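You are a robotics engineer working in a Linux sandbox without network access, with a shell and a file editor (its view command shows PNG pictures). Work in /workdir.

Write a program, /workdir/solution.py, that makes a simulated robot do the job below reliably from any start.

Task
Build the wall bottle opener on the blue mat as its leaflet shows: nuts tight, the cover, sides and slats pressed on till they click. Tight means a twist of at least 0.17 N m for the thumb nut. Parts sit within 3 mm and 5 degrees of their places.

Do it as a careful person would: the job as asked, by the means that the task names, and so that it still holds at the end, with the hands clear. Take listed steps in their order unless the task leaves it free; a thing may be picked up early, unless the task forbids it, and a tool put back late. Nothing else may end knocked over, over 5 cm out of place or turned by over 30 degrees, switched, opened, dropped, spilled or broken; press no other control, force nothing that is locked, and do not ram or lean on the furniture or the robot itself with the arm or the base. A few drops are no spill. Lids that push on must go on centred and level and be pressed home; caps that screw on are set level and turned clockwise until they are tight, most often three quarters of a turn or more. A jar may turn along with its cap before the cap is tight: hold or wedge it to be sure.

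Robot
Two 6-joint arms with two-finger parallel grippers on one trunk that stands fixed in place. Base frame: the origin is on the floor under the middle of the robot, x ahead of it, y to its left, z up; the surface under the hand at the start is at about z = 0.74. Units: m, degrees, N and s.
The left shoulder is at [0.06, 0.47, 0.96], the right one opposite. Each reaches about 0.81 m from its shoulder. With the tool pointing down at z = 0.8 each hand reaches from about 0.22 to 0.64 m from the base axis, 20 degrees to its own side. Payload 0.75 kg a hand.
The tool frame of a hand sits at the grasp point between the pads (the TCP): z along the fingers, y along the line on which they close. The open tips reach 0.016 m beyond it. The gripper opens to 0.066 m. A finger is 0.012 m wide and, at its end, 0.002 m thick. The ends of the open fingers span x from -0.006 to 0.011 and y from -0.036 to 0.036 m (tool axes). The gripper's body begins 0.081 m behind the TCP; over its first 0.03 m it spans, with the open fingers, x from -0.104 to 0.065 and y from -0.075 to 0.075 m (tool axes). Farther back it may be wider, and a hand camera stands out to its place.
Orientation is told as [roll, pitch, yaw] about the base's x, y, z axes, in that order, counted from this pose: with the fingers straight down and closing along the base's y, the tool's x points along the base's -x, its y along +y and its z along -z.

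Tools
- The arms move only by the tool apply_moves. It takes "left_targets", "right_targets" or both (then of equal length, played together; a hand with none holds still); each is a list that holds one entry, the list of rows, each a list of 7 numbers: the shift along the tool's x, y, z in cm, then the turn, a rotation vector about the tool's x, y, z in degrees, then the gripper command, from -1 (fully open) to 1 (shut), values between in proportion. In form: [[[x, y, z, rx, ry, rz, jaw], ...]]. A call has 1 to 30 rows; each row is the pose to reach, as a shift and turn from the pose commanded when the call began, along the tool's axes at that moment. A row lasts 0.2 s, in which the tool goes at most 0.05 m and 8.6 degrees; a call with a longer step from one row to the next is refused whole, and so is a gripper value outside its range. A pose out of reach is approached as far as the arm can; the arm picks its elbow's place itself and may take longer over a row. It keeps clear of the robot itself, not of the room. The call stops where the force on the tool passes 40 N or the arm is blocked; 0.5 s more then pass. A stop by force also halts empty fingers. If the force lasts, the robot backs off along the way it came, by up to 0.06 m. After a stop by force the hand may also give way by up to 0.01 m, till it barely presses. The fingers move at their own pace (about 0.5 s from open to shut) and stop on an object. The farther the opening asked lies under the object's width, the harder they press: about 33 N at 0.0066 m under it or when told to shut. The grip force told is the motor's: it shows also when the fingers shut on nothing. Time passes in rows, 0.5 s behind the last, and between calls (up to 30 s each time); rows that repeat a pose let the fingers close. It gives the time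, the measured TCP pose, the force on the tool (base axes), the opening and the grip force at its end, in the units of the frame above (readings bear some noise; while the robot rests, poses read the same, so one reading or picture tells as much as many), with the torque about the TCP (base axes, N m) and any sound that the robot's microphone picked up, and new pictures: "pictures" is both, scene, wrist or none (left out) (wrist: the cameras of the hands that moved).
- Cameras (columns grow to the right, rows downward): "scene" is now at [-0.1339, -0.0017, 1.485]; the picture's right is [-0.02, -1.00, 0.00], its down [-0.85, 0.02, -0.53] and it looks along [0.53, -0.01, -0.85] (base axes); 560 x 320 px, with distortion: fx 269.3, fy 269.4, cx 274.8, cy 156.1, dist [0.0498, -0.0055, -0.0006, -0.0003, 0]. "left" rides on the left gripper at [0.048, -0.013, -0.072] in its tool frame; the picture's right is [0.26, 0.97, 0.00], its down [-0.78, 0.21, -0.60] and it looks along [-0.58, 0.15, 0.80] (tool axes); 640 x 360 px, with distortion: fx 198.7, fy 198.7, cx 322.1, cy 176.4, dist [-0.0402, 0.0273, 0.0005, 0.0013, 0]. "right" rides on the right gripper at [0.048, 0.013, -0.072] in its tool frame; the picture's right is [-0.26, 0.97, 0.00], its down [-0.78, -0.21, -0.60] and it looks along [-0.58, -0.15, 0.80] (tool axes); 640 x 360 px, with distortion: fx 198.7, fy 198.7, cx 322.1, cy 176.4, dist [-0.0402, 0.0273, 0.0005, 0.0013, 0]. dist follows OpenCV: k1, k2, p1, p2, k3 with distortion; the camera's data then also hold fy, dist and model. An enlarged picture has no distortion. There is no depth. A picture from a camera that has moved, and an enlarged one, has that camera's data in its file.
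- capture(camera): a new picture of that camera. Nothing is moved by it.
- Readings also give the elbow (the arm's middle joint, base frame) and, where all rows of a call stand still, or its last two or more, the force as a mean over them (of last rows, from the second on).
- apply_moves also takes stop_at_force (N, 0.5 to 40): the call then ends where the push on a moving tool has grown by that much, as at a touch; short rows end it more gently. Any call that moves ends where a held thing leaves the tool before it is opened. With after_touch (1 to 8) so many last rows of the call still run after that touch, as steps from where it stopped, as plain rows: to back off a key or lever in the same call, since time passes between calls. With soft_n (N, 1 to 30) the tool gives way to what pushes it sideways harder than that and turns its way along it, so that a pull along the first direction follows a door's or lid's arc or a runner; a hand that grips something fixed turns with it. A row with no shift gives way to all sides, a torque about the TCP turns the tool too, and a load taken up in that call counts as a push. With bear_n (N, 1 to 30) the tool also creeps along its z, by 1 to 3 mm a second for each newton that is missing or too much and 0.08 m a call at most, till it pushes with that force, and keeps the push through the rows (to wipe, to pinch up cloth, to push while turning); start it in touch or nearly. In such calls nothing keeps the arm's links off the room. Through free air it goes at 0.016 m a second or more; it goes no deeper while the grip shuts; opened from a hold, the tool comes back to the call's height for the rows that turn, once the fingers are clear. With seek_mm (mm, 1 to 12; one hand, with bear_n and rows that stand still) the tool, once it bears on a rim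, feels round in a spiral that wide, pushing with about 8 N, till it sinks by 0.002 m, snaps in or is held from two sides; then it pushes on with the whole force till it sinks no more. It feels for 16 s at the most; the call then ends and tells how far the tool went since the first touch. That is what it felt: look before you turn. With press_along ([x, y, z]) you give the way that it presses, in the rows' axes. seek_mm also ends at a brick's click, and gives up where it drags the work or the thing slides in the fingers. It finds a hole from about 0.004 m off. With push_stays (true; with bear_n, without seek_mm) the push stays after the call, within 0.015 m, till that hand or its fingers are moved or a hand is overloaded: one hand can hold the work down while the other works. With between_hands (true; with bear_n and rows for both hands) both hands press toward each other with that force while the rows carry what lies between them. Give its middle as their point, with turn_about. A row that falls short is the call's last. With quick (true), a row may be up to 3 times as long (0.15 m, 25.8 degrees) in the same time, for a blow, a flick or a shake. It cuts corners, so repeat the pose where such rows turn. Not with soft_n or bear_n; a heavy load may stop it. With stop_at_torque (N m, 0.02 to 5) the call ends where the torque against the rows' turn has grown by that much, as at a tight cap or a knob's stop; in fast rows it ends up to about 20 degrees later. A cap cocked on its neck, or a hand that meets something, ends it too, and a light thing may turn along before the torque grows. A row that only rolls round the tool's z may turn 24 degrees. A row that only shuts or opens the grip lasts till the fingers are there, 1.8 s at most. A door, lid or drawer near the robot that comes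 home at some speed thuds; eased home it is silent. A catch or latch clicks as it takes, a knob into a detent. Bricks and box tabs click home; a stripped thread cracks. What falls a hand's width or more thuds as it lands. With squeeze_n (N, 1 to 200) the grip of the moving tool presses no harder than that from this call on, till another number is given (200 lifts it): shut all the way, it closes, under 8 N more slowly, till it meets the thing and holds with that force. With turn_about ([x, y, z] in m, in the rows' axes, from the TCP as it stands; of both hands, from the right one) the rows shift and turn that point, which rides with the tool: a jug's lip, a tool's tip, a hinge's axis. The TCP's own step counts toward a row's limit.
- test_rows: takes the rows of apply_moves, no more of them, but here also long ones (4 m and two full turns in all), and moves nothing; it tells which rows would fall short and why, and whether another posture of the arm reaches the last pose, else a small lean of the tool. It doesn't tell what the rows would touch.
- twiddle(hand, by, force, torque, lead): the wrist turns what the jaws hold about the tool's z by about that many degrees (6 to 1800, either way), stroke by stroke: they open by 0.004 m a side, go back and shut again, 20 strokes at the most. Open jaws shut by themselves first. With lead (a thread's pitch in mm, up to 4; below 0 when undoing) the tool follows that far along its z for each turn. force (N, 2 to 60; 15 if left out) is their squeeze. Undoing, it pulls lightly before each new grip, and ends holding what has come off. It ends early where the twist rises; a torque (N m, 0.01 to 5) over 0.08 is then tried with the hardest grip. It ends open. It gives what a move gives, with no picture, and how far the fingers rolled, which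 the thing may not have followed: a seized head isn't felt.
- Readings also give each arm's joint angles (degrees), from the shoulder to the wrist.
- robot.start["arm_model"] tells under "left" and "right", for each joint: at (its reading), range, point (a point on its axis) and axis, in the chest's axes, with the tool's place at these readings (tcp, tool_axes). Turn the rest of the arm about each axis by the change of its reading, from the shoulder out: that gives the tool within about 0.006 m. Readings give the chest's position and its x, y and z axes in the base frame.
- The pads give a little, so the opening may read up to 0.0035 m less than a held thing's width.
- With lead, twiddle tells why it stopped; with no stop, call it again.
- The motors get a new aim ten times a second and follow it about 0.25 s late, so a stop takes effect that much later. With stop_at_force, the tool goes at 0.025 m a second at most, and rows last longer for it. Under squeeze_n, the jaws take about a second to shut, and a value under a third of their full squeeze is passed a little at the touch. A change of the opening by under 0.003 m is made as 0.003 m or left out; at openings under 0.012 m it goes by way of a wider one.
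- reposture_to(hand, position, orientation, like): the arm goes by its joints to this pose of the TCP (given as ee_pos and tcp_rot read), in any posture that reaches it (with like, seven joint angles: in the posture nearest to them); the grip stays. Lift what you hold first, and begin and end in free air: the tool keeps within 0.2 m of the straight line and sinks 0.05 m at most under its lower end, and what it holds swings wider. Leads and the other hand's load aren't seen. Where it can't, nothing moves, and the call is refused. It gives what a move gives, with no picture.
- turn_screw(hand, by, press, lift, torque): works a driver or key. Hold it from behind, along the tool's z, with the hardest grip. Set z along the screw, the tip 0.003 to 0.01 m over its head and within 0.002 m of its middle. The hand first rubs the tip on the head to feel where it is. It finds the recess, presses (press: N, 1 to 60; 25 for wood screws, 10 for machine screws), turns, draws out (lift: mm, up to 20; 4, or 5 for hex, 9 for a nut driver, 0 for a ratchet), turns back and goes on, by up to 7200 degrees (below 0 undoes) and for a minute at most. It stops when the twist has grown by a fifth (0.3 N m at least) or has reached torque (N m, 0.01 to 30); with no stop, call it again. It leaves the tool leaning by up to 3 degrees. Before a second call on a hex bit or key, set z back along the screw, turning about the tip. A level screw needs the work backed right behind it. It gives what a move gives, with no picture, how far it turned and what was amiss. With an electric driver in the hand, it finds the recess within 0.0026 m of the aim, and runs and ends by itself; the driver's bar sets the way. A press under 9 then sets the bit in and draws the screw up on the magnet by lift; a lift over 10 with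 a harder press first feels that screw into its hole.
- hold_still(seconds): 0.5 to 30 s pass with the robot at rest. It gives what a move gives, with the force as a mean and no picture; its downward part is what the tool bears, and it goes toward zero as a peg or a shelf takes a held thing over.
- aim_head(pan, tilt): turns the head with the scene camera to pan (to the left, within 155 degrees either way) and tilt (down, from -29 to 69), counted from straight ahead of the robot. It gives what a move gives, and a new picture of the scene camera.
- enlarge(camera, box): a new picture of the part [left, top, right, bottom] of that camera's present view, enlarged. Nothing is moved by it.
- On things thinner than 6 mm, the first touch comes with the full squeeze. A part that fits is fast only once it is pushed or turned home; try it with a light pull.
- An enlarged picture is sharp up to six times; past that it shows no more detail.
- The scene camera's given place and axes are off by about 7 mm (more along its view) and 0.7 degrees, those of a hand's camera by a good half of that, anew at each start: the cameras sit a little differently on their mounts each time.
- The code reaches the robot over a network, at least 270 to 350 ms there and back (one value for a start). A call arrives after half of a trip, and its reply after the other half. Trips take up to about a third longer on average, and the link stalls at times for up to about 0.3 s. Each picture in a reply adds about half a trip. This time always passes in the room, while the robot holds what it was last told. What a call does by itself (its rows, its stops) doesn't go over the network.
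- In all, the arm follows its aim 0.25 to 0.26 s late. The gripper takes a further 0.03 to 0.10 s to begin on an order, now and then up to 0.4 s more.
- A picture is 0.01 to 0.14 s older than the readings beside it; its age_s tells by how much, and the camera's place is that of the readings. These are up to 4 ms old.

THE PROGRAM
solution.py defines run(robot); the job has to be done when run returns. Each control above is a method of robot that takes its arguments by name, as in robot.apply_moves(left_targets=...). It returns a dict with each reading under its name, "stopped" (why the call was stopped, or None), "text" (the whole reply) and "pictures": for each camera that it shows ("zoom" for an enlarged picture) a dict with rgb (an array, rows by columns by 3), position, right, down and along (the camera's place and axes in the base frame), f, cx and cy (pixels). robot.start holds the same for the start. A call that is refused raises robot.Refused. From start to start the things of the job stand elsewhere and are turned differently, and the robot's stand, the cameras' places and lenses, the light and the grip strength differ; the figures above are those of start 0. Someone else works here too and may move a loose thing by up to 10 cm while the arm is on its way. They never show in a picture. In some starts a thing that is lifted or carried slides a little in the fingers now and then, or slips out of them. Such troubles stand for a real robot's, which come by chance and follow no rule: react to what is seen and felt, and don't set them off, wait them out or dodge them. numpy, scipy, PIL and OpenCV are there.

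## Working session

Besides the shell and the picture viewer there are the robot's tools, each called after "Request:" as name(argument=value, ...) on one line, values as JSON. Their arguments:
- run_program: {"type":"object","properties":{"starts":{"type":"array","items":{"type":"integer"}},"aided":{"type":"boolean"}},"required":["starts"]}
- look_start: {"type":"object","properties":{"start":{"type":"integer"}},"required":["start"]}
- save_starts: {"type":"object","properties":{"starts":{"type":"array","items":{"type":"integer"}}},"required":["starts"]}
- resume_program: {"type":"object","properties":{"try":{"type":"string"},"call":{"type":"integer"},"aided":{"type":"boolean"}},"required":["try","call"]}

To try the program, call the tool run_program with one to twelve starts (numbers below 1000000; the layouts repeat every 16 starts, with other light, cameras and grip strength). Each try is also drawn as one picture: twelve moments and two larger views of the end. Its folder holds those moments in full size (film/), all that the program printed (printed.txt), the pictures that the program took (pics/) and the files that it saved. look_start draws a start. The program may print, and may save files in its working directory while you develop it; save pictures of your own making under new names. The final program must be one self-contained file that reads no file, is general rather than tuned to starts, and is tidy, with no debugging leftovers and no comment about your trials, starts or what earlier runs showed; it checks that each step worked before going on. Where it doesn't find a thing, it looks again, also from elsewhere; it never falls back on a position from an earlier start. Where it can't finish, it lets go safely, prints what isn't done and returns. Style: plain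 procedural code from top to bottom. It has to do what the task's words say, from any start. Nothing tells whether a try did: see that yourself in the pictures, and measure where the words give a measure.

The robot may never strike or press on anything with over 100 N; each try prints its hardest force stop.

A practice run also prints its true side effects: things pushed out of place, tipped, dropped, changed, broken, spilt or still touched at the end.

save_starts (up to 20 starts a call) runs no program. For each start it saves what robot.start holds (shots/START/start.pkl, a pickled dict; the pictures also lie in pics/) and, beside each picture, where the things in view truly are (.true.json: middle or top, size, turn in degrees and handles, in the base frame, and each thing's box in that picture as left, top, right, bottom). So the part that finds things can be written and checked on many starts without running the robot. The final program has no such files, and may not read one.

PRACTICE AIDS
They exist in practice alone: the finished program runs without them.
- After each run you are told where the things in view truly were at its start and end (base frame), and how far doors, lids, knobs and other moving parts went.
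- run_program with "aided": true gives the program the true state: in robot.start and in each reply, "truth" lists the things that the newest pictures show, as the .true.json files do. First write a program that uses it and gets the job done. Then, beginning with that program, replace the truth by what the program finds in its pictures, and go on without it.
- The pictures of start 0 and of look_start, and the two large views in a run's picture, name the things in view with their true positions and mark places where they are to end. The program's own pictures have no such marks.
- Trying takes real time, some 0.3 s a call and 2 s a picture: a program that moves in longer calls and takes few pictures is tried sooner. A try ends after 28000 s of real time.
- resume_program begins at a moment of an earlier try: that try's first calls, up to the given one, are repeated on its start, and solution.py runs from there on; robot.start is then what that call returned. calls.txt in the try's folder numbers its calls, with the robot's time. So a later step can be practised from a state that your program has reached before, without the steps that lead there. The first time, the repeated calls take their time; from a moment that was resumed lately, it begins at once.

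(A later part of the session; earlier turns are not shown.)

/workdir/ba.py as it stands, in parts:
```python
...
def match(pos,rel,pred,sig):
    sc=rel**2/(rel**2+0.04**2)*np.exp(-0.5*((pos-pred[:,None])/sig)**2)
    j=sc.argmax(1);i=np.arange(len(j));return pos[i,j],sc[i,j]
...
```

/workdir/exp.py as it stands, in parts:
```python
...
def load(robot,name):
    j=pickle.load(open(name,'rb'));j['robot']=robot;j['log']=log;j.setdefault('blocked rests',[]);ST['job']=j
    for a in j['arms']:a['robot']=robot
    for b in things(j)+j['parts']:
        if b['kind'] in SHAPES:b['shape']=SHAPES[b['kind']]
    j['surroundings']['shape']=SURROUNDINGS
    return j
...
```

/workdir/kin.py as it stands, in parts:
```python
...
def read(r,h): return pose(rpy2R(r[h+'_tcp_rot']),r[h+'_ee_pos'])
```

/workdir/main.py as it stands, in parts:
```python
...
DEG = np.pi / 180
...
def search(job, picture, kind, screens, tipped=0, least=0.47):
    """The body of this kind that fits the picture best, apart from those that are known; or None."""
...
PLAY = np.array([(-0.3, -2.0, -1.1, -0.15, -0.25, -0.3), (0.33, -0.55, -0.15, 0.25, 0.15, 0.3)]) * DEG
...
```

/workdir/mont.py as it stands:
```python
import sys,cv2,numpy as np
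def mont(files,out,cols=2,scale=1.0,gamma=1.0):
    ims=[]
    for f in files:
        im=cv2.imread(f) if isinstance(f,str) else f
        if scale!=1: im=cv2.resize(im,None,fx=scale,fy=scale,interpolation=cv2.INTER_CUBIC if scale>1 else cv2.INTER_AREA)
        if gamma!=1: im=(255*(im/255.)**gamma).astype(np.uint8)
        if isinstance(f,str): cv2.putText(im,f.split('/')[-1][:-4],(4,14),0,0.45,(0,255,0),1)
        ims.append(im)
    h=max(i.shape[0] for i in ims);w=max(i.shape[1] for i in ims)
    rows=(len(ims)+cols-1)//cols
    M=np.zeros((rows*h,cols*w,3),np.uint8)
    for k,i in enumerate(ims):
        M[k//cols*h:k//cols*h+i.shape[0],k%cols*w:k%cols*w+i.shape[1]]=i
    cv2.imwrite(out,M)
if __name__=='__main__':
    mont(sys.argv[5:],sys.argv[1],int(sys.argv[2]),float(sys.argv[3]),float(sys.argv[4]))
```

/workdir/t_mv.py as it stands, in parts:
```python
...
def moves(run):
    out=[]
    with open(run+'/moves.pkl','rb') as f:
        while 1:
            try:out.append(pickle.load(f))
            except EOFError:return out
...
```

```bash
cd /workdir && python3 mont.py v/a.png 1 1 1 runs/038_start62/L017.jpg runs/038_start62/L018.jpg runs/038_start62/L022.jpg runs/038_start52/L019.jpg runs/038_start52/L020.jpg; grep -v '  bear\|stroke\|pull' runs/038_start52/log.txt | cut -c1-190 | sed -n '26,75p'; grep -A3 '^#9[89] \|^#10[01] ' runs/038_start62/replies.txt | grep -o 'left_finger_gap[^,]*' 
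```

```text
#92 L15 ok x1 m0.73 brd 0.64/303 cam 1.0/0.3 opener 0.78/324 true [-105.  -47.   74.] err [0.5 0.3 0.2] tilt 0/0 at [-14.3 -46.9  33.7  -0.   -0.   -0.1]
#93 lower_onto
 #96 L16 ok x1 m0.76 brd 0.84/237 cam 0.4/0.1 opener 0.78/323 true [-89.   1.  63.] err [0.1 0.6 0.1] tilt 0/0 at [ 1.1  1.1 22.6 -0.4  0.1 -0. ]
 #101 L17 ok x1 m0.73 brd 0.61/337 cam 0.5/0.2 opener 0.79/306 true [-89.   1.  43.] err [-0.8 -0.9  0.1] tilt 1/1 at [ 0.1  0.1  2.6 -0.5  0.4  0.1]
#101 push_down
#106 L18 ok x1 m0.74 brd 0.74/442 cam 0.6/0.1 opener 0.83/260 true [-90.   1.  40.] err [-0.3 -0.9  0.3] tilt 0/0
#106 over place [0.33 0.39 0.39] [ 0.21  0.2  -0.7 ]
#106 PLAN nut ('rest', 'left', 0.0, 37, array([ 4.,  1., 12.]))
#106 take_hold
 #110 L19 ok x1 m0.78 brd 0.00/0 cam 0.6/0.2 nut 0.78/256 true [-198.  108.    8.] err [-1.8 -0.8  0.8] tilt 0/0
#114 put_down
 #119 L20 BAD x5 m0.59 brd 0.66/410 cam 0.3/0.1 nut 0.42/251 true [-88. -97.  56.] err [ 2.2 -2.2 -1. ] tilt 1/12 at [-0.7  3.5 42.8  1.1  0.2 -0.5]
 #121 L21 BAD x5 m0.59 brd 0.66/414 cam 0.2/0.1 nut 0.42/250 true [-88. -97.  56.] err [ 2.3 -2.  -1.2] tilt 1/12 at [-0.7  3.7 42.7  1.2  0.2 -0.6]
#121 put_down FALSE
#121 FAILED nut
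#121 free_hand
 #121 put_down
  #126 L22 BAD x5 m0.47 brd 0.24/29 cam 18.9/3.1 nut 0.51/187 true [-199.  106.   46.] err [-0.1  1.4 -0. ] tilt 0/11
  #128 L23 BAD x5 m0.47 brd 0.28/29 cam 18.8/3.1 nut 0.50/189 true [-199.  106.   46.] err [-0.   1.6 -0. ] tilt 0/11
 #128 put_down FALSE
#131 free_hand FALSE
#131 survey
#138 PLAN nut ('rest', 'left', 0.0, 37, array([ 5.,  1., 12.]))
#138 take_hold
 #142 L24 ok x1 m0.78 brd 0.00/0 cam 0.8/0.1 nut 0.77/259 true [-200.  107.    8.] err [-2.1  0.6  0.2] tilt 0/0
#148 put_down
 #153 L25 BAD x5 m0.59 brd 0.68/371 cam 0.4/0.1 nut 0.38/255 true [-89. -98.  54.] err [ 3.8 -2.3 -1.9] tilt 0/12 at [ 0.3  0.6 40.4  0.2  0.2 -0.5]
 #155 L26 BAD x5 m0.61 brd 0.68/376 cam 0.1/0.1 nut 0.38/255 true [-88. -98.  54.] err [ 2.8 -1.9 -1.8] tilt 0/12 at [ 0.4  1.  40.3  0.3  0.2 -0.5]
#155 put_down FALSE
#155 FAILED nut
#155 free_hand
 #155 put_down
  #158 L27 BAD x5 m0.60 brd 0.66/360 cam 0.1/0.0 nut 0.39/242 true [-88. -98.  51.] err [ 3.1 -1.5 -2.1] tilt 0/12 at [ 0.6  1.5 37.1  0.4  0.2 -0.5]
  #160 L28 BAD x5 m0.61 brd 0.68/367 cam 0.1/0.0 nut 0.41/247 true [-88. -98.  50.] err [ 3.  -1.7 -1.1] tilt 0/12 at [ 0.4  1.3 37.1  0.3  0.2 -0.5]
 #160 put_down FALSE
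#163 free_hand FALSE
#163 survey
#170 PLAN nut ('fit', 'left', 1.3, 30, array([-0.,  0., 12.]))
#170 take_hold
 #174 L29 ok x5 m0.64 brd 0.60/254 cam 0.5/0.1 nut 0.66/248 true [-86. -93.  12.] err [ 2.2 -0.2  0.1] tilt 1/0
#182 L30 ok x5 m0.70 brd 0.73/380 cam 1.0/0.3 nut 0.80/255 true [-138.    1.   75.] err [ 0.5 -0.8 -0.4] tilt 0/0 at [ 2.4  0.9 29.1  0.1 -0.2 -0.1]
#183 lower_onto
 #186 L31 ok x5 m0.69 brd 0.72/381 cam 0.2/0.1 nut 0.79/255 true [-134.    1.   66.] err [-0.4 -0.2 -0.5] tilt 0/0 at [-0.4 -0.6 20.   0.3  0.2  0. ]
 #191 L32 ok x5 m0.71 brd 0.74/252 cam 0.5/0.1 nut 0.84/256 true [-135.   -1.   51.] err [ 0.1  1.3 -0.1] tilt 0/0 at [ 0.1  0.   5.4  0.1 -0.3 -0.4]
#191 catch_thread
#198 push_down
#203 L33 ok x5 m0.66 brd 0.69/201 cam 0.5/0.3 nut 0.74/247 true [-135.   -1.   51.] err [ 0.4  0.8 -0.2] tilt 0/0
#203 over place [-0.36 -0.3   5.4 ] [-0.55 -0.38  5.16]
#203 screw_tight
 #207 L34 ok x1 m0.74 brd 0.68/171 cam 0.6/0.2 nut 0.75/225 true [-135.   -1.   51.] err [ 0.   0.8 -0.5] tilt 0/0
```

View /workdir/v/a.png

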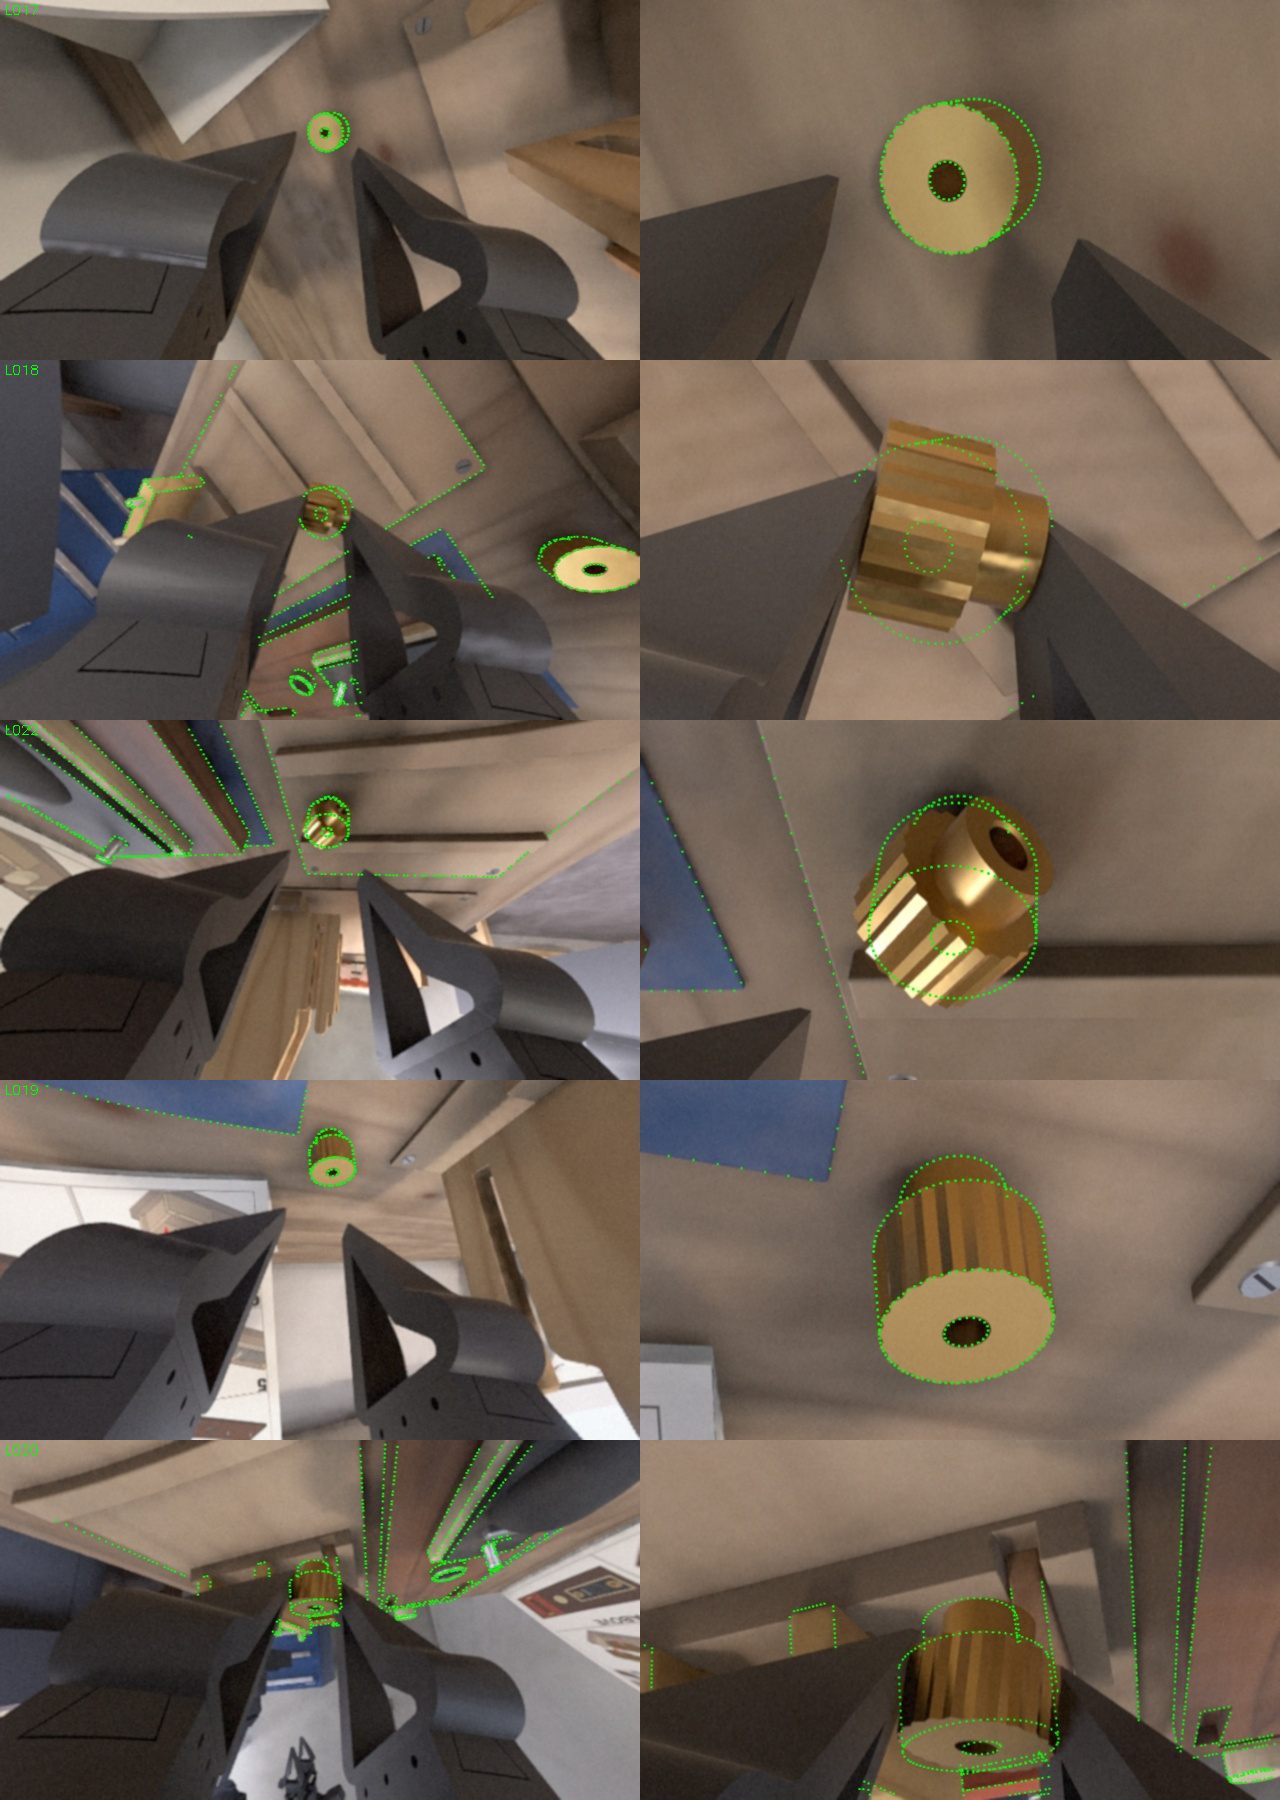

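```bash
cd /workdir && for d in runs/02[79]_start* runs/03[28]_start*; do python3 - $d <<'E'
import sys,re
L=open(sys.argv[1]+'/log.txt').read().splitlines()
for i,l in enumerate(L):
    if 'left the tool' in l:
        prev=[x for x in L[:i] if re.search('PLAN|screw_tight',x)][-1]
        if 'screw_tight' in prev: continue
        nxt=[x for x in L[i:] if re.search(r' L\d+ .* true',x)][:1]
        print(sys.argv[1][5:],l.split()[0],l.split('stopped in')[1][:8],l.split('!!')[1].split('stopped')[0][:40],prev.split('PLAN')[1][:22],'->',re.sub(r'.*cam \S+','',nxt[0])[:90] if nxt else '')
E
done; grep -h "PLAN nut ('rest', 'left', 0.0" runs/03[28]_start*/log.txt -c | tr '\n' ' '; ls -d runs/03[28]_start* | tr '\n' ' '
```

```text
029_start18 #306  row 8 (  None   nut ('fit', 'left', 1 ->  nut 0.69/243 true [-45.   1.  51.] err [ 0.7 -0.8 -0. ] tilt 0/0
029_start21 #619  row 5 (  None   side ('fit', 'left',  ->  side 0.24/400 true [112.  40.  49.] err [-4.1  3.6 -8.7] tilt 1/21
032_start39 #75  row 6 (  None   opener ('fit', 'left' -> 
038_start55 #105  row 6 (  None   nut ('fit', 'left', 1 ->  nut 0.70/244 true [-236. -155.    8.] err [ 1.  -3.4 -0.1] tilt 0/0
038_start63 #103  row 7 (  None   nut ('fit', 'left', 2 ->  nut 0.76/250 true [-210.  -20.    8.] err [-0.5  2.8 -0.1] tilt 0/0
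0 1 0 0 1 0 0 0 0 0 0 0 0 0 0 2 0 0 0 1 0 1 0 1 runs/032_start28 runs/032_start30 runs/032_start33 runs/032_start34 runs/032_start36 runs/032_start37 runs/032_start39 runs/032_start40 runs/032_start41 runs/032_start42 runs/032_start45 runs/032_start47 runs/038_start48 runs/038_start49 runs/038_start51 runs/038_start52 runs/038_start55 runs/038_start56 runs/038_start59 runs/038_start60 runs/038_start61 runs/038_start62 runs/038_start63 runs/038_start76 
```

```bash
cd /workdir && awk '/^ *#3[6-9][0-9] |^ *#4[0-9][0-9] /' runs/038_start56/log.txt | grep -v '  bear' | cut -c1-200 | head -70; grep -A2 '^#41[2-8] ' runs/038_start56/replies.txt | cut -c1-520
```

```text
 #361 stroke 10 True False 0.0017206855356400874
 #367 stroke 11 True False 0.0017206855356400874
 #375 L39 ok x5 m0.69 brd 0.78/182 cam 0.4/0.1 nut 0.75/255 true [-45.  -1.  46.] err [ 0.2  0.4 -0.2] tilt 0/0
 #375 over place [-0.15 -0.08  0.38] [-0.22 -0.18  0.24]
 #375 stroke 12 True False 0.00037723250824783783
 #381 stroke 13 True False 0.00037723250824783783
 #387 stroke 14 True False 0.00037723250824783783
 #390 !! None stopped in row 15 (left hand): the held thing left the tool; the commanded pose is now the measured one []
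 #395 L40 ok x3 m0.72 brd 0.68/260 cam 0.9/0.2 nut 0.64/129 true [-45.   1.  45.] err [ 0.  -0.4 -0. ] tilt 0/0
 #395 over place [ 0.4   0.05 -0.45] [ 0.28 -0.06 -0.63]
 #395 stroke 15 True False -0.0004531104352314408
 #401 L41 ok x5 m0.72 brd 0.77/227 cam 0.5/0.2 nut 0.54/134 true [-45.  -0.  45.] err [0.1 0.8 0.1] tilt 1/0
 #401 over place [ 0.6   0.04 -0.27] [ 0.49 -0.24 -0.61]
 #401 stroke 16 False False -0.0002691105763689139
 #407 L42 ok x5 m0.65 brd 0.64/182 cam 2.9/1.1 nut 0.71/126 true [-45.   1.  45.] err [-0.2  0.4  4.1] tilt 0/0
 #407 over place [1.24 0.29 3.73] [1.1  0.21 3.56]
 #407 stroke 17 False False 0.0037263294898690624
 #413 L43 ok x5 m0.76 brd 0.86/139 cam 10.3/0.7 nut 0.75/130 true [-45.   1.  46.] err [ 0.1  0.4 -0.8] tilt 1/2
 #413 over place [ 1.13 -0.05 -0.1 ] [ 0.73 -0.07 -0.53]
 #413 stroke 18 False False -0.00010260134167905388
 #414 !! None stopped in row 6 (left hand): the force on the tool passed its limit at 40 N (the readings are from after the stop); the commanded pose is now the measured one []
 #418 !! None stopped in row 2 (left hand): the force on the tool passed its limit at 40 N (the readings are from after the stop); the commanded pose is now the measured one []
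 #420 L44 ok x5 m0.71 brd 0.66/114 cam 1.4/0.6 nut 0.68/214 true [-44.   1.  45.] err [-0.4 -0.5  1.5] tilt 1/0
 #420 over place [ 0.22 -0.27  1.11] [ 0.19 -0.45  0.91]
 #420 stroke 19 False False 0.0011090660367495397
 #422 !! None stopped in row 6 (left hand): the force on the tool passed its limit at 40 N (the readings are from after the stop); the commanded pose is now the measured one []
#422 screw_tight
 #426 L45 ok x1 m0.76 brd 0.80/114 cam 9.3/1.1 nut 0.71/245 true [-44.   1.  45.] err [-0.4  0.1  0.3] tilt 1/0
 #426 over place [ 0.94 -0.22  0.05] [ 0.57 -0.46 -0.44]
 #429 !! None stopped in row 5 (left hand): the held thing left the tool; the commanded pose is now the measured one []
 #432 stroke 1 True False 5.3188214757526886e-05
 #438 L46 ok x3 m0.76 brd 0.84/147 cam 1.1/0.3 nut 0.75/257 true [-44.   0.  45.] err [-0.3  0.7  0.4] tilt 0/0
 #438 over place [ 0.98 -0.14  0.03] [ 0.81 -0.21 -0.17]
 #438 stroke 2 False False 3.420846041946035e-05
 #441 !! None stopped in row 12 (left hand): the held thing left the tool; the commanded pose is now the measured one []
 #446 L47 ok x5 m0.76 brd 0.73/134 cam 0.3/0.1 nut 0.74/226 true [-45.   0.  45.] err [0.2 0.6 0.2] tilt 0/0
 #446 over place [ 0.89 -0.16 -0.18] [ 0.69 -0.18 -0.4 ]
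 #446 stroke 3 True False -0.000183071068773355
 #449 !! None stopped in row 4 (left hand): the torque grew by the amount asked; the commanded pose is now the measured one []
 #454 L48 ok x1 m0.72 brd 0.65/192 cam 0.8/0.2 nut 0.77/255 true [-45.   0.  45.] err [0.3 0.5 0.5] tilt 1/0
 #454 over place [ 0.82 -0.25  0.17] [ 0.58 -0.26 -0.1 ]
 #454 stroke 4 True True 0.00016501928619017114
 #460 stroke 5 True False 0.00016501928619017114
 #463 !! None stopped in row 6 (left hand): the held thing left the tool; the commanded pose is now the measured one []
 #468 L49 ok x5 m0.68 brd 0.73/185 cam 1.1/0.5 nut 0.82/254 true [-45.   0.  45.] err [-0.2  0.   0.4] tilt 0/0
 #468 over place [ 0.05 -0.24 -0.06] [ 0.02 -0.28 -0.12]
 #468 stroke 6 True False -6.152457462726968e-05
 #471 !! None stopped in row 3 (left hand): the torque grew by the amount asked; the commanded pose is now the measured one []
 #476 L50 ok x1 m0.76 brd 0.59/153 cam 0.5/0.2 nut 0.79/258 true [-44.  -0.  45.] err [-0.5  1.1  0. ] tilt 0/0
 #476 over place [ 0.95 -0.17 -0.41] [ 0.86 -0.2  -0.51]
 #476 stroke 7 True True -0.00041271011154098147
 #479 L51 ok x1 m0.79 brd 0.66/117 cam 0.8/0.1 nut 0.75/240 true [-44.  -0.  45.] err [-0.3  1.   0.2] tilt 1/0
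 #479 over place [ 0.88 -0.3  -0.17] [ 0.69 -0.43 -0.43]
#479 PLAN slug ('fit', 'left', 3.6, 40, array([-0., -0., 12.]))
#479 take_hold
 #482 L52 ok x1 m0.82 brd 0.86/27 cam 13.0/0.8 slug 0.81/223 true [294. -15.   8.] err [ 0.4 -0.9 -0.7] tilt 0/0
#490 L53 ok x1 m0.76 brd 0.74/408 cam 2.2/0.3 slug 0.85/202 true [17.  4. 69.] err [ 0.1 -0.4  0.5] tilt 1/1 at [-0.  -4.1 39.5 -0.8  0.1  0.3]
#491 lower_onto
 #494 L54 ok x1 m0.78 brd 0.79/431 cam 0.4/0.1 slug 0.88/202 true [17.  0. 45.] err [-0.6  0.3  0.4] tilt 0/0 at [-0.4 -0.8 15.4 -0.1  0.3 -0.2]
 #499 L55 ok x1 m0.75 brd 0.77/408 cam 0.1/0.0 slug 0.85/150 true [16. -1. 33.] err [-0.4  0.4 -0.2] tilt 0/0 at [ 0.1  0.4  2.8  0.2  0.1 -0.1]
#499 push_down
#412 capture {'camera': 'left'}
taken
#413 enlarge {'camera': 'left', 'box': [247, 102, 407, 192]}
3.94 times; it has an f, cx and cy of its own
#414 apply_moves {}
clock: 791.6
left_ee_pos: [0.5868, 0.233, 0.8329]
--
#415 apply_moves {}
clock: 793.1
left_ee_pos: [0.5843, 0.2283, 0.8296]
--
#416 apply_moves {}
clock: 794.6
left_ee_pos: [0.5845, 0.2287, 0.8294]
--
#417 reposture_to {'hand': 'left', 'position': [0.5946947199984223, 0.24078595231828304, 0.8428771777032039], 'orientation': [-3.7983524193818874, -9.441311164713387, 110.70374472917993], 'like': [27.7, 65.2, 0.0, 25.9, -8.7, 94.8, 136.3]}
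clock: 795.7
left_ee_pos: [0.5896, 0.2407, 0.8279]
--
#418 apply_moves {'quick': True}
clock: 797.0
left_ee_pos: [0.6001, 0.2427, 0.8483]
```

```bash
cd /workdir && python3 - <<'E'
import re
t=open('runs/038_start56/replies.txt').read()
for b in re.split(r'(?m)^(?=#\d+ )',t):
    m=re.match(r'#(\d+) (\w+) (.*)',b)
    if m and 376<=int(m[1])<=432 and 'clock' in b:
        g=lambda k:(re.search(k+r': (.*)',b) or [0,''])[1]
        print(m[1],m[2][:6],m[3][:22],g('left_ee_pos'),g('left_tcp_rot'),g('left_wrist_force'),g('left_finger_gap'),g('left_joint angles'),'STOP' if 'stopped in' in b else '','REACH' if 'out of reach' in b else '')
E
python3 mont.py v/a.png 1 1 1 runs/038_start56/L039.jpg runs/038_start56/L040.jpg runs/038_start56/L042.jpg runs/038_start56/L043.jpg
```

```text
376 apply_ {} [0.5067, 0.1935, 0.803] [-0.8, -11.4, 109.8] [16.0, -9.3, -3.5] 0.0343 [34.5, 51.7, 0.0, 57.9, -7.4, 79.4, 146.2]  
377 apply_ {} [0.5067, 0.1939, 0.803] [-0.9, -11.5, 109.9] [9.4, -5.4, 0.2] 0.0224 [34.5, 51.6, 0.0, 58.0, -7.5, 79.3, 146.3]  
378 apply_ {'stop_at_torque': 0.2 [0.5055, 0.1948, 0.8081] [-0.1, -17.9, -39.6] [-7.5, 3.8, -0.5] 0.0224 [30.6, 34.6, 0.0, 91.1, 4.7, 36.8, -12.3]  
379 apply_ {} [0.5058, 0.1948, 0.8083] [-0.5, -17.9, -39.7] [-4.4, 1.7, 0.9] 0.0346 [30.4, 34.6, 0.0, 90.9, 5.6, 37.0, -13.3]  
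380 apply_ {'quick': True} [0.5062, 0.1934, 0.8061] [-0.6, -11.7, 109.6] [-14.5, 9.6, 1.8] 0.0346 [34.6, 51.6, 0.0, 57.5, -7.4, 80.1, 145.9]  
381 apply_ {'quick': True} [0.5068, 0.1928, 0.8065] [-0.7, -11.6, 109.8] [1.7, -1.3, -1.0] 0.0346 [34.6, 51.7, 0.0, 57.2, -7.3, 80.2, 146.1]  
382 apply_ {} [0.5065, 0.1925, 0.8045] [-0.7, -11.4, 109.7] [6.2, -4.2, 1.2] 0.0346 [34.6, 51.7, 0.0, 57.5, -7.2, 79.7, 146.0]  
383 apply_ {} [0.5047, 0.1913, 0.8043] [-0.5, -11.5, 109.4] [6.3, -4.1, 2.3] 0.0224 [34.8, 51.7, 0.0, 57.6, -7.2, 79.8, 146.0]  
384 apply_ {'stop_at_torque': 0.2 [0.5039, 0.1982, 0.8094] [-0.5, -17.4, -39.4] [-13.3, 6.6, 1.0] 0.0224 [30.3, 34.2, 0.0, 91.4, 5.3, 37.5, -13.0]  
385 apply_ {} [0.5061, 0.1965, 0.8105] [-0.5, -18.0, -39.4] [-8.0, 3.6, 0.7] 0.0343 [30.2, 34.3, 0.0, 91.2, 5.5, 37.1, -13.2]  
386 apply_ {'quick': True} [0.5058, 0.1921, 0.8062] [-0.5, -11.6, 109.4] [-14.0, 10.1, 2.3] 0.0343 [34.6, 51.7, 0.0, 57.3, -7.2, 80.3, 145.7]  
387 apply_ {'quick': True} [0.5062, 0.1916, 0.8065] [-0.5, -11.5, 109.9] [-0.5, -0.1, -0.7] 0.0343 [34.6, 51.7, 0.0, 57.0, -7.2, 80.4, 146.2]  
388 apply_ {} [0.5067, 0.1917, 0.8064] [-0.6, -11.4, 109.6] [11.1, -7.2, -2.0] 0.0343 [34.6, 51.8, 0.0, 57.0, -7.2, 80.2, 145.9]  
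389 apply_ {} [0.5057, 0.1913, 0.8064] [-0.6, -11.4, 109.4] [13.9, -10.2, -0.7] 0.0224 [34.7, 51.5, 0.0, 57.5, -7.2, 79.9, 145.8]  
390 apply_ {'stop_at_torque': 0.2 [0.4999, 0.1885, 0.8092] [-2.7, -16.2, -0.4] [-4.4, 2.7, 0.3] 0.0 [35.2, 35.5, 0.0, 88.8, -10.4, 41.3, 41.3] STOP 
391 apply_ {} [0.5002, 0.188, 0.8094] [-2.7, -16.3, -0.5] [-1.2, 0.6, -0.1] 0.034 [35.3, 35.5, 0.0, 88.8, -10.5, 41.2, 41.4]  
392 repost {'hand': 'left', 'posi [0.5, 0.1883, 0.8093] [-2.7, -16.3, -0.5] [4.4, -3.5, -1.8] 0.034 [35.3, 35.5, 0.0, 88.7, -10.6, 41.3, 41.4]  
393 apply_ {'quick': True} [0.5006, 0.1777, 0.8075] [-0.7, -10.6, 108.1] [-12.0, 4.3, 1.0] 0.034 [36.1, 51.7, 0.0, 56.9, -6.9, 79.7, 145.8]  
396 apply_ {} [0.507, 0.1854, 0.8073] [-1.0, -10.6, 108.1] [-5.6, -2.3, 2.0] 0.0335 [35.2, 51.7, 0.0, 56.9, -7.2, 79.5, 145.0]  
397 apply_ {} [0.5115, 0.1953, 0.8075] [-1.1, -11.2, 109.1] [-7.5, 2.7, 3.0] 0.0 [34.1, 51.7, 0.0, 56.9, -7.6, 79.8, 145.0]  
398 apply_ {} [0.5095, 0.1955, 0.8072] [-0.7, -11.6, 109.0] [-13.8, 5.3, 2.5] 0.0335 [34.2, 51.8, 0.0, 56.8, -7.6, 80.4, 145.0]  
399 apply_ {'quick': True} [0.5098, 0.1955, 0.8072] [-0.8, -11.6, 109.4] [-14.2, 4.1, 4.7] 0.0332 [34.2, 51.8, 0.0, 56.8, -7.6, 80.4, 145.3]  
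402 apply_ {} [0.5219, 0.2036, 0.8075] [-0.5, -11.8, 108.1] [-20.2, 5.0, 4.3] 0.0329 [32.9, 53.3, 0.0, 53.8, -7.9, 81.7, 142.6]  
403 apply_ {} [0.5328, 0.2209, 0.8059] [-1.1, -12.1, 109.9] [-0.3, -2.3, 4.1] 0.0 [30.9, 53.7, 0.0, 53.5, -8.5, 81.6, 142.6]  
404 apply_ {} [0.5314, 0.2184, 0.8062] [-1.1, -12.0, 109.7] [-3.4, -1.1, 3.6] 0.0332 [31.2, 53.6, 0.0, 53.5, -8.4, 81.6, 142.6]  
405 apply_ {'quick': True} [0.5317, 0.2183, 0.8061] [-1.2, -11.9, 110.1] [10.9, -8.4, 6.1] 0.0332 [31.2, 53.6, 0.0, 53.6, -8.4, 81.4, 143.0]  
408 apply_ {} [0.5557, 0.2213, 0.8082] [-0.1, -11.9, 108.8] [-23.1, 6.9, 9.5] 0.0324 [29.5, 59.9, 0.0, 40.6, -7.9, 88.3, 139.1]  
409 apply_ {} [0.5632, 0.2359, 0.8022] [-0.2, -12.3, 109.9] [-12.3, 4.4, 3.7] 0.0 [27.9, 60.7, 0.0, 40.3, -8.3, 88.0, 138.8]  
410 apply_ {} [0.5601, 0.2304, 0.8036] [0.0, -12.2, 109.3] [-14.1, 5.6, 6.1] 0.0332 [28.5, 60.6, 0.0, 40.2, -8.1, 88.3, 138.7]  
411 apply_ {'quick': True} [0.563, 0.2295, 0.8033] [-0.7, -11.9, 109.6] [10.5, -9.6, 7.2] 0.0327 [28.5, 60.8, 0.0, 39.9, -8.4, 87.7, 139.0]  
414 apply_ {} [0.5868, 0.233, 0.8329] [-2.6, -10.3, 109.5] [5.6, -3.0, 2.1] 0.034 [27.3, 64.9, 0.0, 25.9, -9.0, 94.9, 136.2] STOP 
415 apply_ {} [0.5843, 0.2283, 0.8296] [-2.2, -10.1, 109.1] [11.6, -5.6, 0.3] 0.0 [27.7, 65.0, 0.0, 26.2, -8.5, 94.6, 136.3]  
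416 apply_ {} [0.5845, 0.2287, 0.8294] [-2.2, -10.3, 109.2] [11.0, -5.2, -0.7] 0.034 [27.7, 65.2, 0.0, 25.9, -8.7, 94.8, 136.3]  
417 repost {'hand': 'left', 'posi [0.5896, 0.2407, 0.8279] [-2.5, -10.6, 110.4] [-2.4, 1.5, -0.2] 0.034 [26.5, 65.0, 0.0, 26.6, -9.1, 94.3, 136.4]  
418 apply_ {'quick': True} [0.6001, 0.2427, 0.8483] [-4.0, -9.2, 106.0] [8.4, -3.4, 1.1] 0.034 [26.0, 64.3, 0.0, 24.1, -9.6, 94.8, 131.2] STOP 
421 repost {'hand': 'left', 'posi [0.6024, 0.2554, 0.8322] [-3.6, -10.0, 106.5] [19.0, -8.7, -2.3] 0.034 [25.0, 64.1, 0.0, 27.7, -9.9, 92.1, 131.1]  
422 apply_ {} [0.6061, 0.2562, 0.8718] [-5.1, -9.3, 106.9] [17.4, -8.2, -1.5] 0.034 [24.9, 63.2, 0.0, 21.8, -10.4, 97.2, 130.2] STOP 
423 repost {'hand': 'left', 'posi [0.6128, 0.2678, 0.8904] [-6.6, -8.6, 108.5] [-32.3, 14.4, 4.5] 0.034 [23.7, 61.7, 0.0, 21.1, -10.9, 97.8, 130.3]  
424 apply_ {} [0.6089, 0.2448, 0.8344] [-2.3, -18.9, 50.6] [5.1, -2.0, -2.3] 0.034 [28.3, 53.8, 0.0, 48.9, -19.0, 72.2, 83.5]  
427 apply_ {} [0.6023, 0.2438, 0.8011] [-3.3, -19.6, 51.0] [9.2, -2.9, 1.5] 0.0343 [28.9, 54.1, 0.0, 55.0, -20.6, 65.3, 87.0]  
428 apply_ {} [0.6027, 0.2426, 0.8013] [-3.5, -19.8, 50.9] [11.7, -4.6, 1.4] 0.0205 [29.0, 54.1, 0.0, 55.1, -20.7, 65.0, 87.1]  
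429 apply_ {'stop_at_torque': 0.2 [0.5994, 0.2452, 0.8096] [-4.0, -21.8, 16.2] [-6.8, 3.9, 0.7] 0.0 [26.5, 44.4, 0.0, 72.8, -16.4, 44.9, 51.7] STOP 
430 apply_ {} [0.5991, 0.2467, 0.8099] [-3.7, -21.8, 16.1] [-7.0, 3.5, 0.1] 0.034 [26.5, 44.5, 0.0, 72.8, -16.6, 45.2, 51.7]  
431 repost {'hand': 'left', 'posi [0.6017, 0.2502, 0.8105] [-3.4, -22.2, 16.1] [7.3, -3.6, -1.5] 0.034 [26.2, 44.5, 0.0, 72.8, -17.2, 45.1, 51.9]  
432 apply_ {'quick': True} [0.6009, 0.241, 0.8077] [-3.6, -19.4, 50.5] [-13.6, 10.1, 2.1] 0.034 [29.1, 53.1, 0.0, 55.6, -20.2, 65.3, 86.5]  
```

View /workdir/v/a.png

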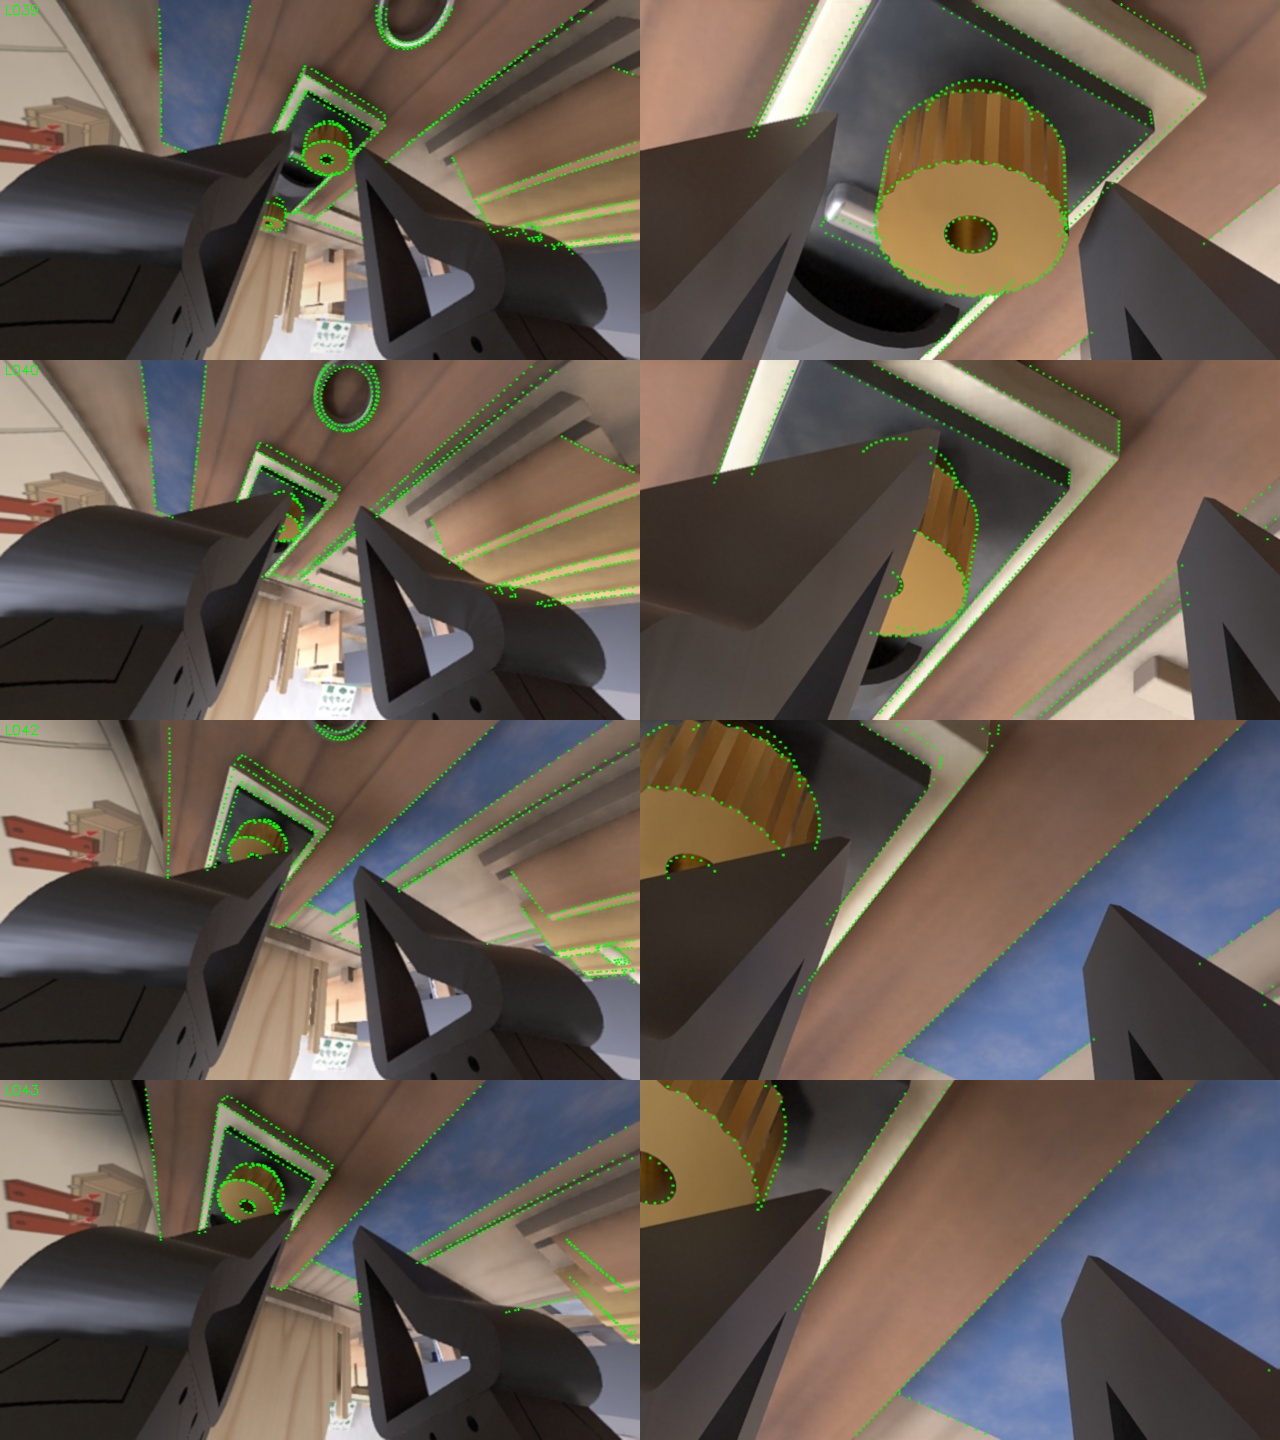

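```bash
cd /workdir && export PYTHONPATH=.:$PYTHONPATH OMP_NUM_THREADS=1 && for d in runs/03[28]_start*; do echo -n "${d#runs/}: "; grep 'stroke [0-9]' $d/log.txt | awk '{printf "%s", ($3==1?" | ":"") ($4=="False"?"x":($5=="True"?"T":"."))}'; echo "  left:" $(grep -c 'left the tool' $d/log.txt); done; python3 - <<'E'
from main import *
import pickle,glob
np.set_printoptions(precision=2,suppress=True,linewidth=200)
for d in sorted(glob.glob('runs/038_start*')):
    M=[];f=open(d+'/moves.pkl','rb')
    while True:
        try:M.append(pickle.load(f))
        except EOFError:break
    P=np.array([m['play']-PLAY for m in M if m['hand']=='left'])/DEG
    print(d[-2:],P.min((0,1)),P.max((0,1)))
E
grep -v 'stroke\|pull' runs/038_start60/log.txt | awk '/^ *#9[0-9][0-9] |^ *#1[01][0-9][0-9] /' | cut -c1-170 | grep -v '  bear' | head -70
```

```text
032_start28:  | ...................................TT  left: 0
032_start30:  | ...............TT | ..................TT  left: 0
032_start33:  | ..............TT | ..............TT  left: 0
032_start34:  | .................TT | .......................T.T  left: 0
032_start36:  | .................T.T | ........................TT  left: 0
032_start37:  | ..............TT | ..............TT  left: 0
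032_start39:   left: 1
032_start40:  | ..............T.T | ...............TT  left: 0
032_start41:  | ................T. | .................T..  left: 0
032_start42:  | .................T.T | .......................T.T  left: 0
032_start45:  | ...............TT | .................TT  left: 0
032_start47:  | ..............TT | .......................T...T  left: 0
038_start48:  | ..............TT | .................TT  left: 0
038_start49:  | ...............TT | ..............TT  left: 0
038_start51:  | ..............TT | .................T.T  left: 0
038_start52:  | .................TT | .............................T.T  left: 0
038_start55:  | ..............T | .................TT  left: 1
038_start56:  | ..............TT | ...............xxxx | .x.T..T  left: 4
038_start59:  | ..............TT | ..............TT  left: 0
038_start60:  | ....................................TT | .........................T.T  left: 0
038_start61:  | ..............TT | .................TT  left: 0
038_start62:  | ..............T  left: 0
038_start63:  | ..............TT | .......................TT  left: 1
038_start76:  | ...................................T..T | .......................TT  left: 0
48 [-0.07 -0.12 -0.26 -0.36 -0.16 -0.33] [0.06 0.53 0.22 0.29 0.32 0.24]
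49 [-0.14 -0.19 -0.23 -0.31 -0.4  -0.3 ] [0.17 0.54 0.47 0.21 0.22 0.31]
51 [-0.09 -0.16 -0.52 -0.46 -0.18 -0.21] [0.11 0.54 0.35 0.19 0.34 0.32]
52 [-0.05 -0.31 -0.37 -0.32 -0.19 -0.57] [0.12 0.46 0.43 0.37 0.35 0.19]
55 [-0.29 -0.34 -0.4  -0.32 -0.32 -0.32] [0.07 0.51 0.31 0.25 0.28 0.21]
56 [-0.21 -0.37 -0.26 -0.28 -0.34 -0.31] [1.31 0.58 0.62 0.54 0.27 0.25]
59 [-0.14 -0.26 -0.07 -0.26 -0.36 -0.29] [0.12 0.51 0.5  0.25 0.29 0.39]
60 [-0.07 -0.89 -0.52 -0.29 -0.74 -0.38] [0.27 0.45 1.27 0.29 0.25 0.3 ]
61 [-0.17 -0.22 -0.68 -0.2  -0.25 -0.24] [0.09 0.56 0.26 0.16 0.38 0.23]
62 [-0.13 -0.27 -0.15 -0.26 -0.33 -0.42] [0.08 0.79 0.41 0.29 0.23 0.16]
63 [-0.07 -0.24 -0.58 -0.27 -0.2  -0.3 ] [0.11 0.54 0.4  0.29 0.24 0.11]
76 [-0.07 -0.14 -0.69 -0.28 -0.22 -0.35] [0.17 0.59 0.29 0.24 0.41 0.3 ]
 #904 L99 ok x1 m0.78 brd 0.80/119 cam 0.2/0.0 slat 0.85/356 true [137.  -0.  69.] err [-0.7  0.1  0.5] tilt 0/0 at [-0.5 -0.   1.9  0.4  0.2  0.2]
#904 push_down
 #906 !! snap None []
#911 L100 ok x1 m0.84 brd 0.85/103 cam 0.5/0.1 slat 0.92/324 true [137.  -0.  67.] err [-0.7  0.1  0.8] tilt 0/0
#911 over place [-0.1   0.56  0.26] [-0.11  0.52  0.2 ]
#911 PLAN slat ('fit', 'right', 0.4, 15, array([ 0., -0.,  3.]))
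#911 take_hold
 #916 L101 ok x1 m0.75 brd 0.00/0 cam 1.1/0.5 slat 0.92/326 true [ 166. -173.   15.] err [ 0.6  0.2 -0.3] tilt 0/0
#927 L102 ok x1 m0.72 brd 0.79/262 cam 0.9/0.2 slat 0.63/338 true [79. -0. 94.] err [ 0.  -6.1  1.5] tilt 2/2 at [-0.  -6.2 27.9  0.8  1.3  0.7]
#928 lower_onto
 #931 L103 ok x5 m0.70 brd 0.76/311 cam 0.4/0.0 slat 0.61/336 true [80.  4. 78.] err [-0.3 -6.3  1.6] tilt 0/2 at [ 1.  -2.5 12.  -0.4  0.  -0. ]
#967 lower_onto FALSE
#972 L104 ok x1 m0.73 brd 0.84/288 cam 0.2/0.1 slat 0.64/329 true [78.  5. 95.] err [-0.7 -8.2  1.5] tilt 1/1 at [-1.3 -3.2 28.9  0.7  0.2 -0.3]
#973 lower_onto
 #976 L105 ok x5 m0.71 brd 0.77/297 cam 0.3/0.0 slat 0.63/333 true [80.  6. 79.] err [-0.8 -7.   1.5] tilt 0/2 at [ 0.6 -1.2 12.9  0.4  0.1  0.1]
#1012 lower_onto FALSE
#1017 L106 ok x1 m0.72 brd 0.83/231 cam 0.3/0.1 slat 0.62/319 true [ 79.   6. 100.] err [-0.8 -8.4  2.2] tilt 3/2 at [-0.4 -2.3 34.6  3.1  0.4  0.2]
#1018 lower_onto
 #1021 L107 ok x1 m0.72 brd 0.76/240 cam 0.4/0.1 slat 0.61/321 true [79. 10. 82.] err [-0.6 -8.   2.6] tilt 0/3 at [-1.1  1.9 17.  -0.   0.4  0. ]
#1058 lower_onto FALSE
#1060 FAILED slat
#1060 free_hand
 #1060 put_down
  #1063 L108 ok x1 m0.79 brd 0.66/75 cam 1.1/0.1 slat 0.89/339 true [  94. -162.   51.] err [-0.6 -1.4  1.1] tilt 1/1
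  #1070 L109 ok x1 m0.80 brd 0.72/96 cam 0.9/0.1 slat 0.88/329 true [  95. -173.   15.] err [ 0.1 -1.   0.3] tilt 0/0
#1070 survey
#1074 PLAN slat ('fit', 'right', 0.3, 15, array([0., 0., 3.]))
#1074 take_hold
 #1078 L110 ok x1 m0.82 brd 0.00/0 cam 2.7/0.3 slat 0.93/315 true [  95. -173.   15.] err [ 0.5 -3.   0.2] tilt 0/0
#1086 L111 ok x1 m0.73 brd 0.74/295 cam 0.3/0.1 slat 0.73/373 true [82. -4. 93.] err [-0.5 -2.7  0.8] tilt 1/1 at [-2.4  7.1 26.2  0.7 -0.4  0. ]
#1087 lower_onto
 #1090 L112 ok x1 m0.71 brd 0.76/301 cam 0.2/0.0 slat 0.64/342 true [80.  2. 80.] err [-0.6 -5.9  2.2] tilt 1/1 at [-0.6  4.  14.6 -1.2 -0.3 -0.1]
#1129 lower_onto FALSE
#1134 L113 ok x1 m0.71 brd 0.81/274 cam 0.2/0.1 slat 0.63/319 true [79.  5. 93.] err [-0.4 -7.4  2. ] tilt 2/1 at [ 0.1  2.4 27.4 -1.4 -0.5 -0.1]
#1135 lower_onto
 #1138 L114 ok x4 m0.73 brd 0.70/266 cam 0.4/0.2 slat 0.88/347 true [80.  9. 83.] err [-0.2  0.6  1. ] tilt 2/2 at [-0.5 -9.3 16.4  1.6  1.1  0.4]
 #1147 L115 ok x1 m0.74 brd 0.72/326 cam 0.4/0.1 slat 0.76/361 true [79. -0. 72.] err [-0.5 -1.4  0.5] tilt 0/0 at [ 0.4  1.5  4.9 -0.2 -0.1 -0. ]
#1147 push_down
 #1150 !! snap None []
#1155 L116 ok x1 m0.78 brd 0.82/267 cam 0.4/0.1 slat 0.87/321 true [79. -1. 67.] err [-0.1  1.   1. ] tilt 0/0
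#1155 over place [-0.02  0.37  0.57] [-0.3 -0.3  0.2]
#1155 centre_board
```

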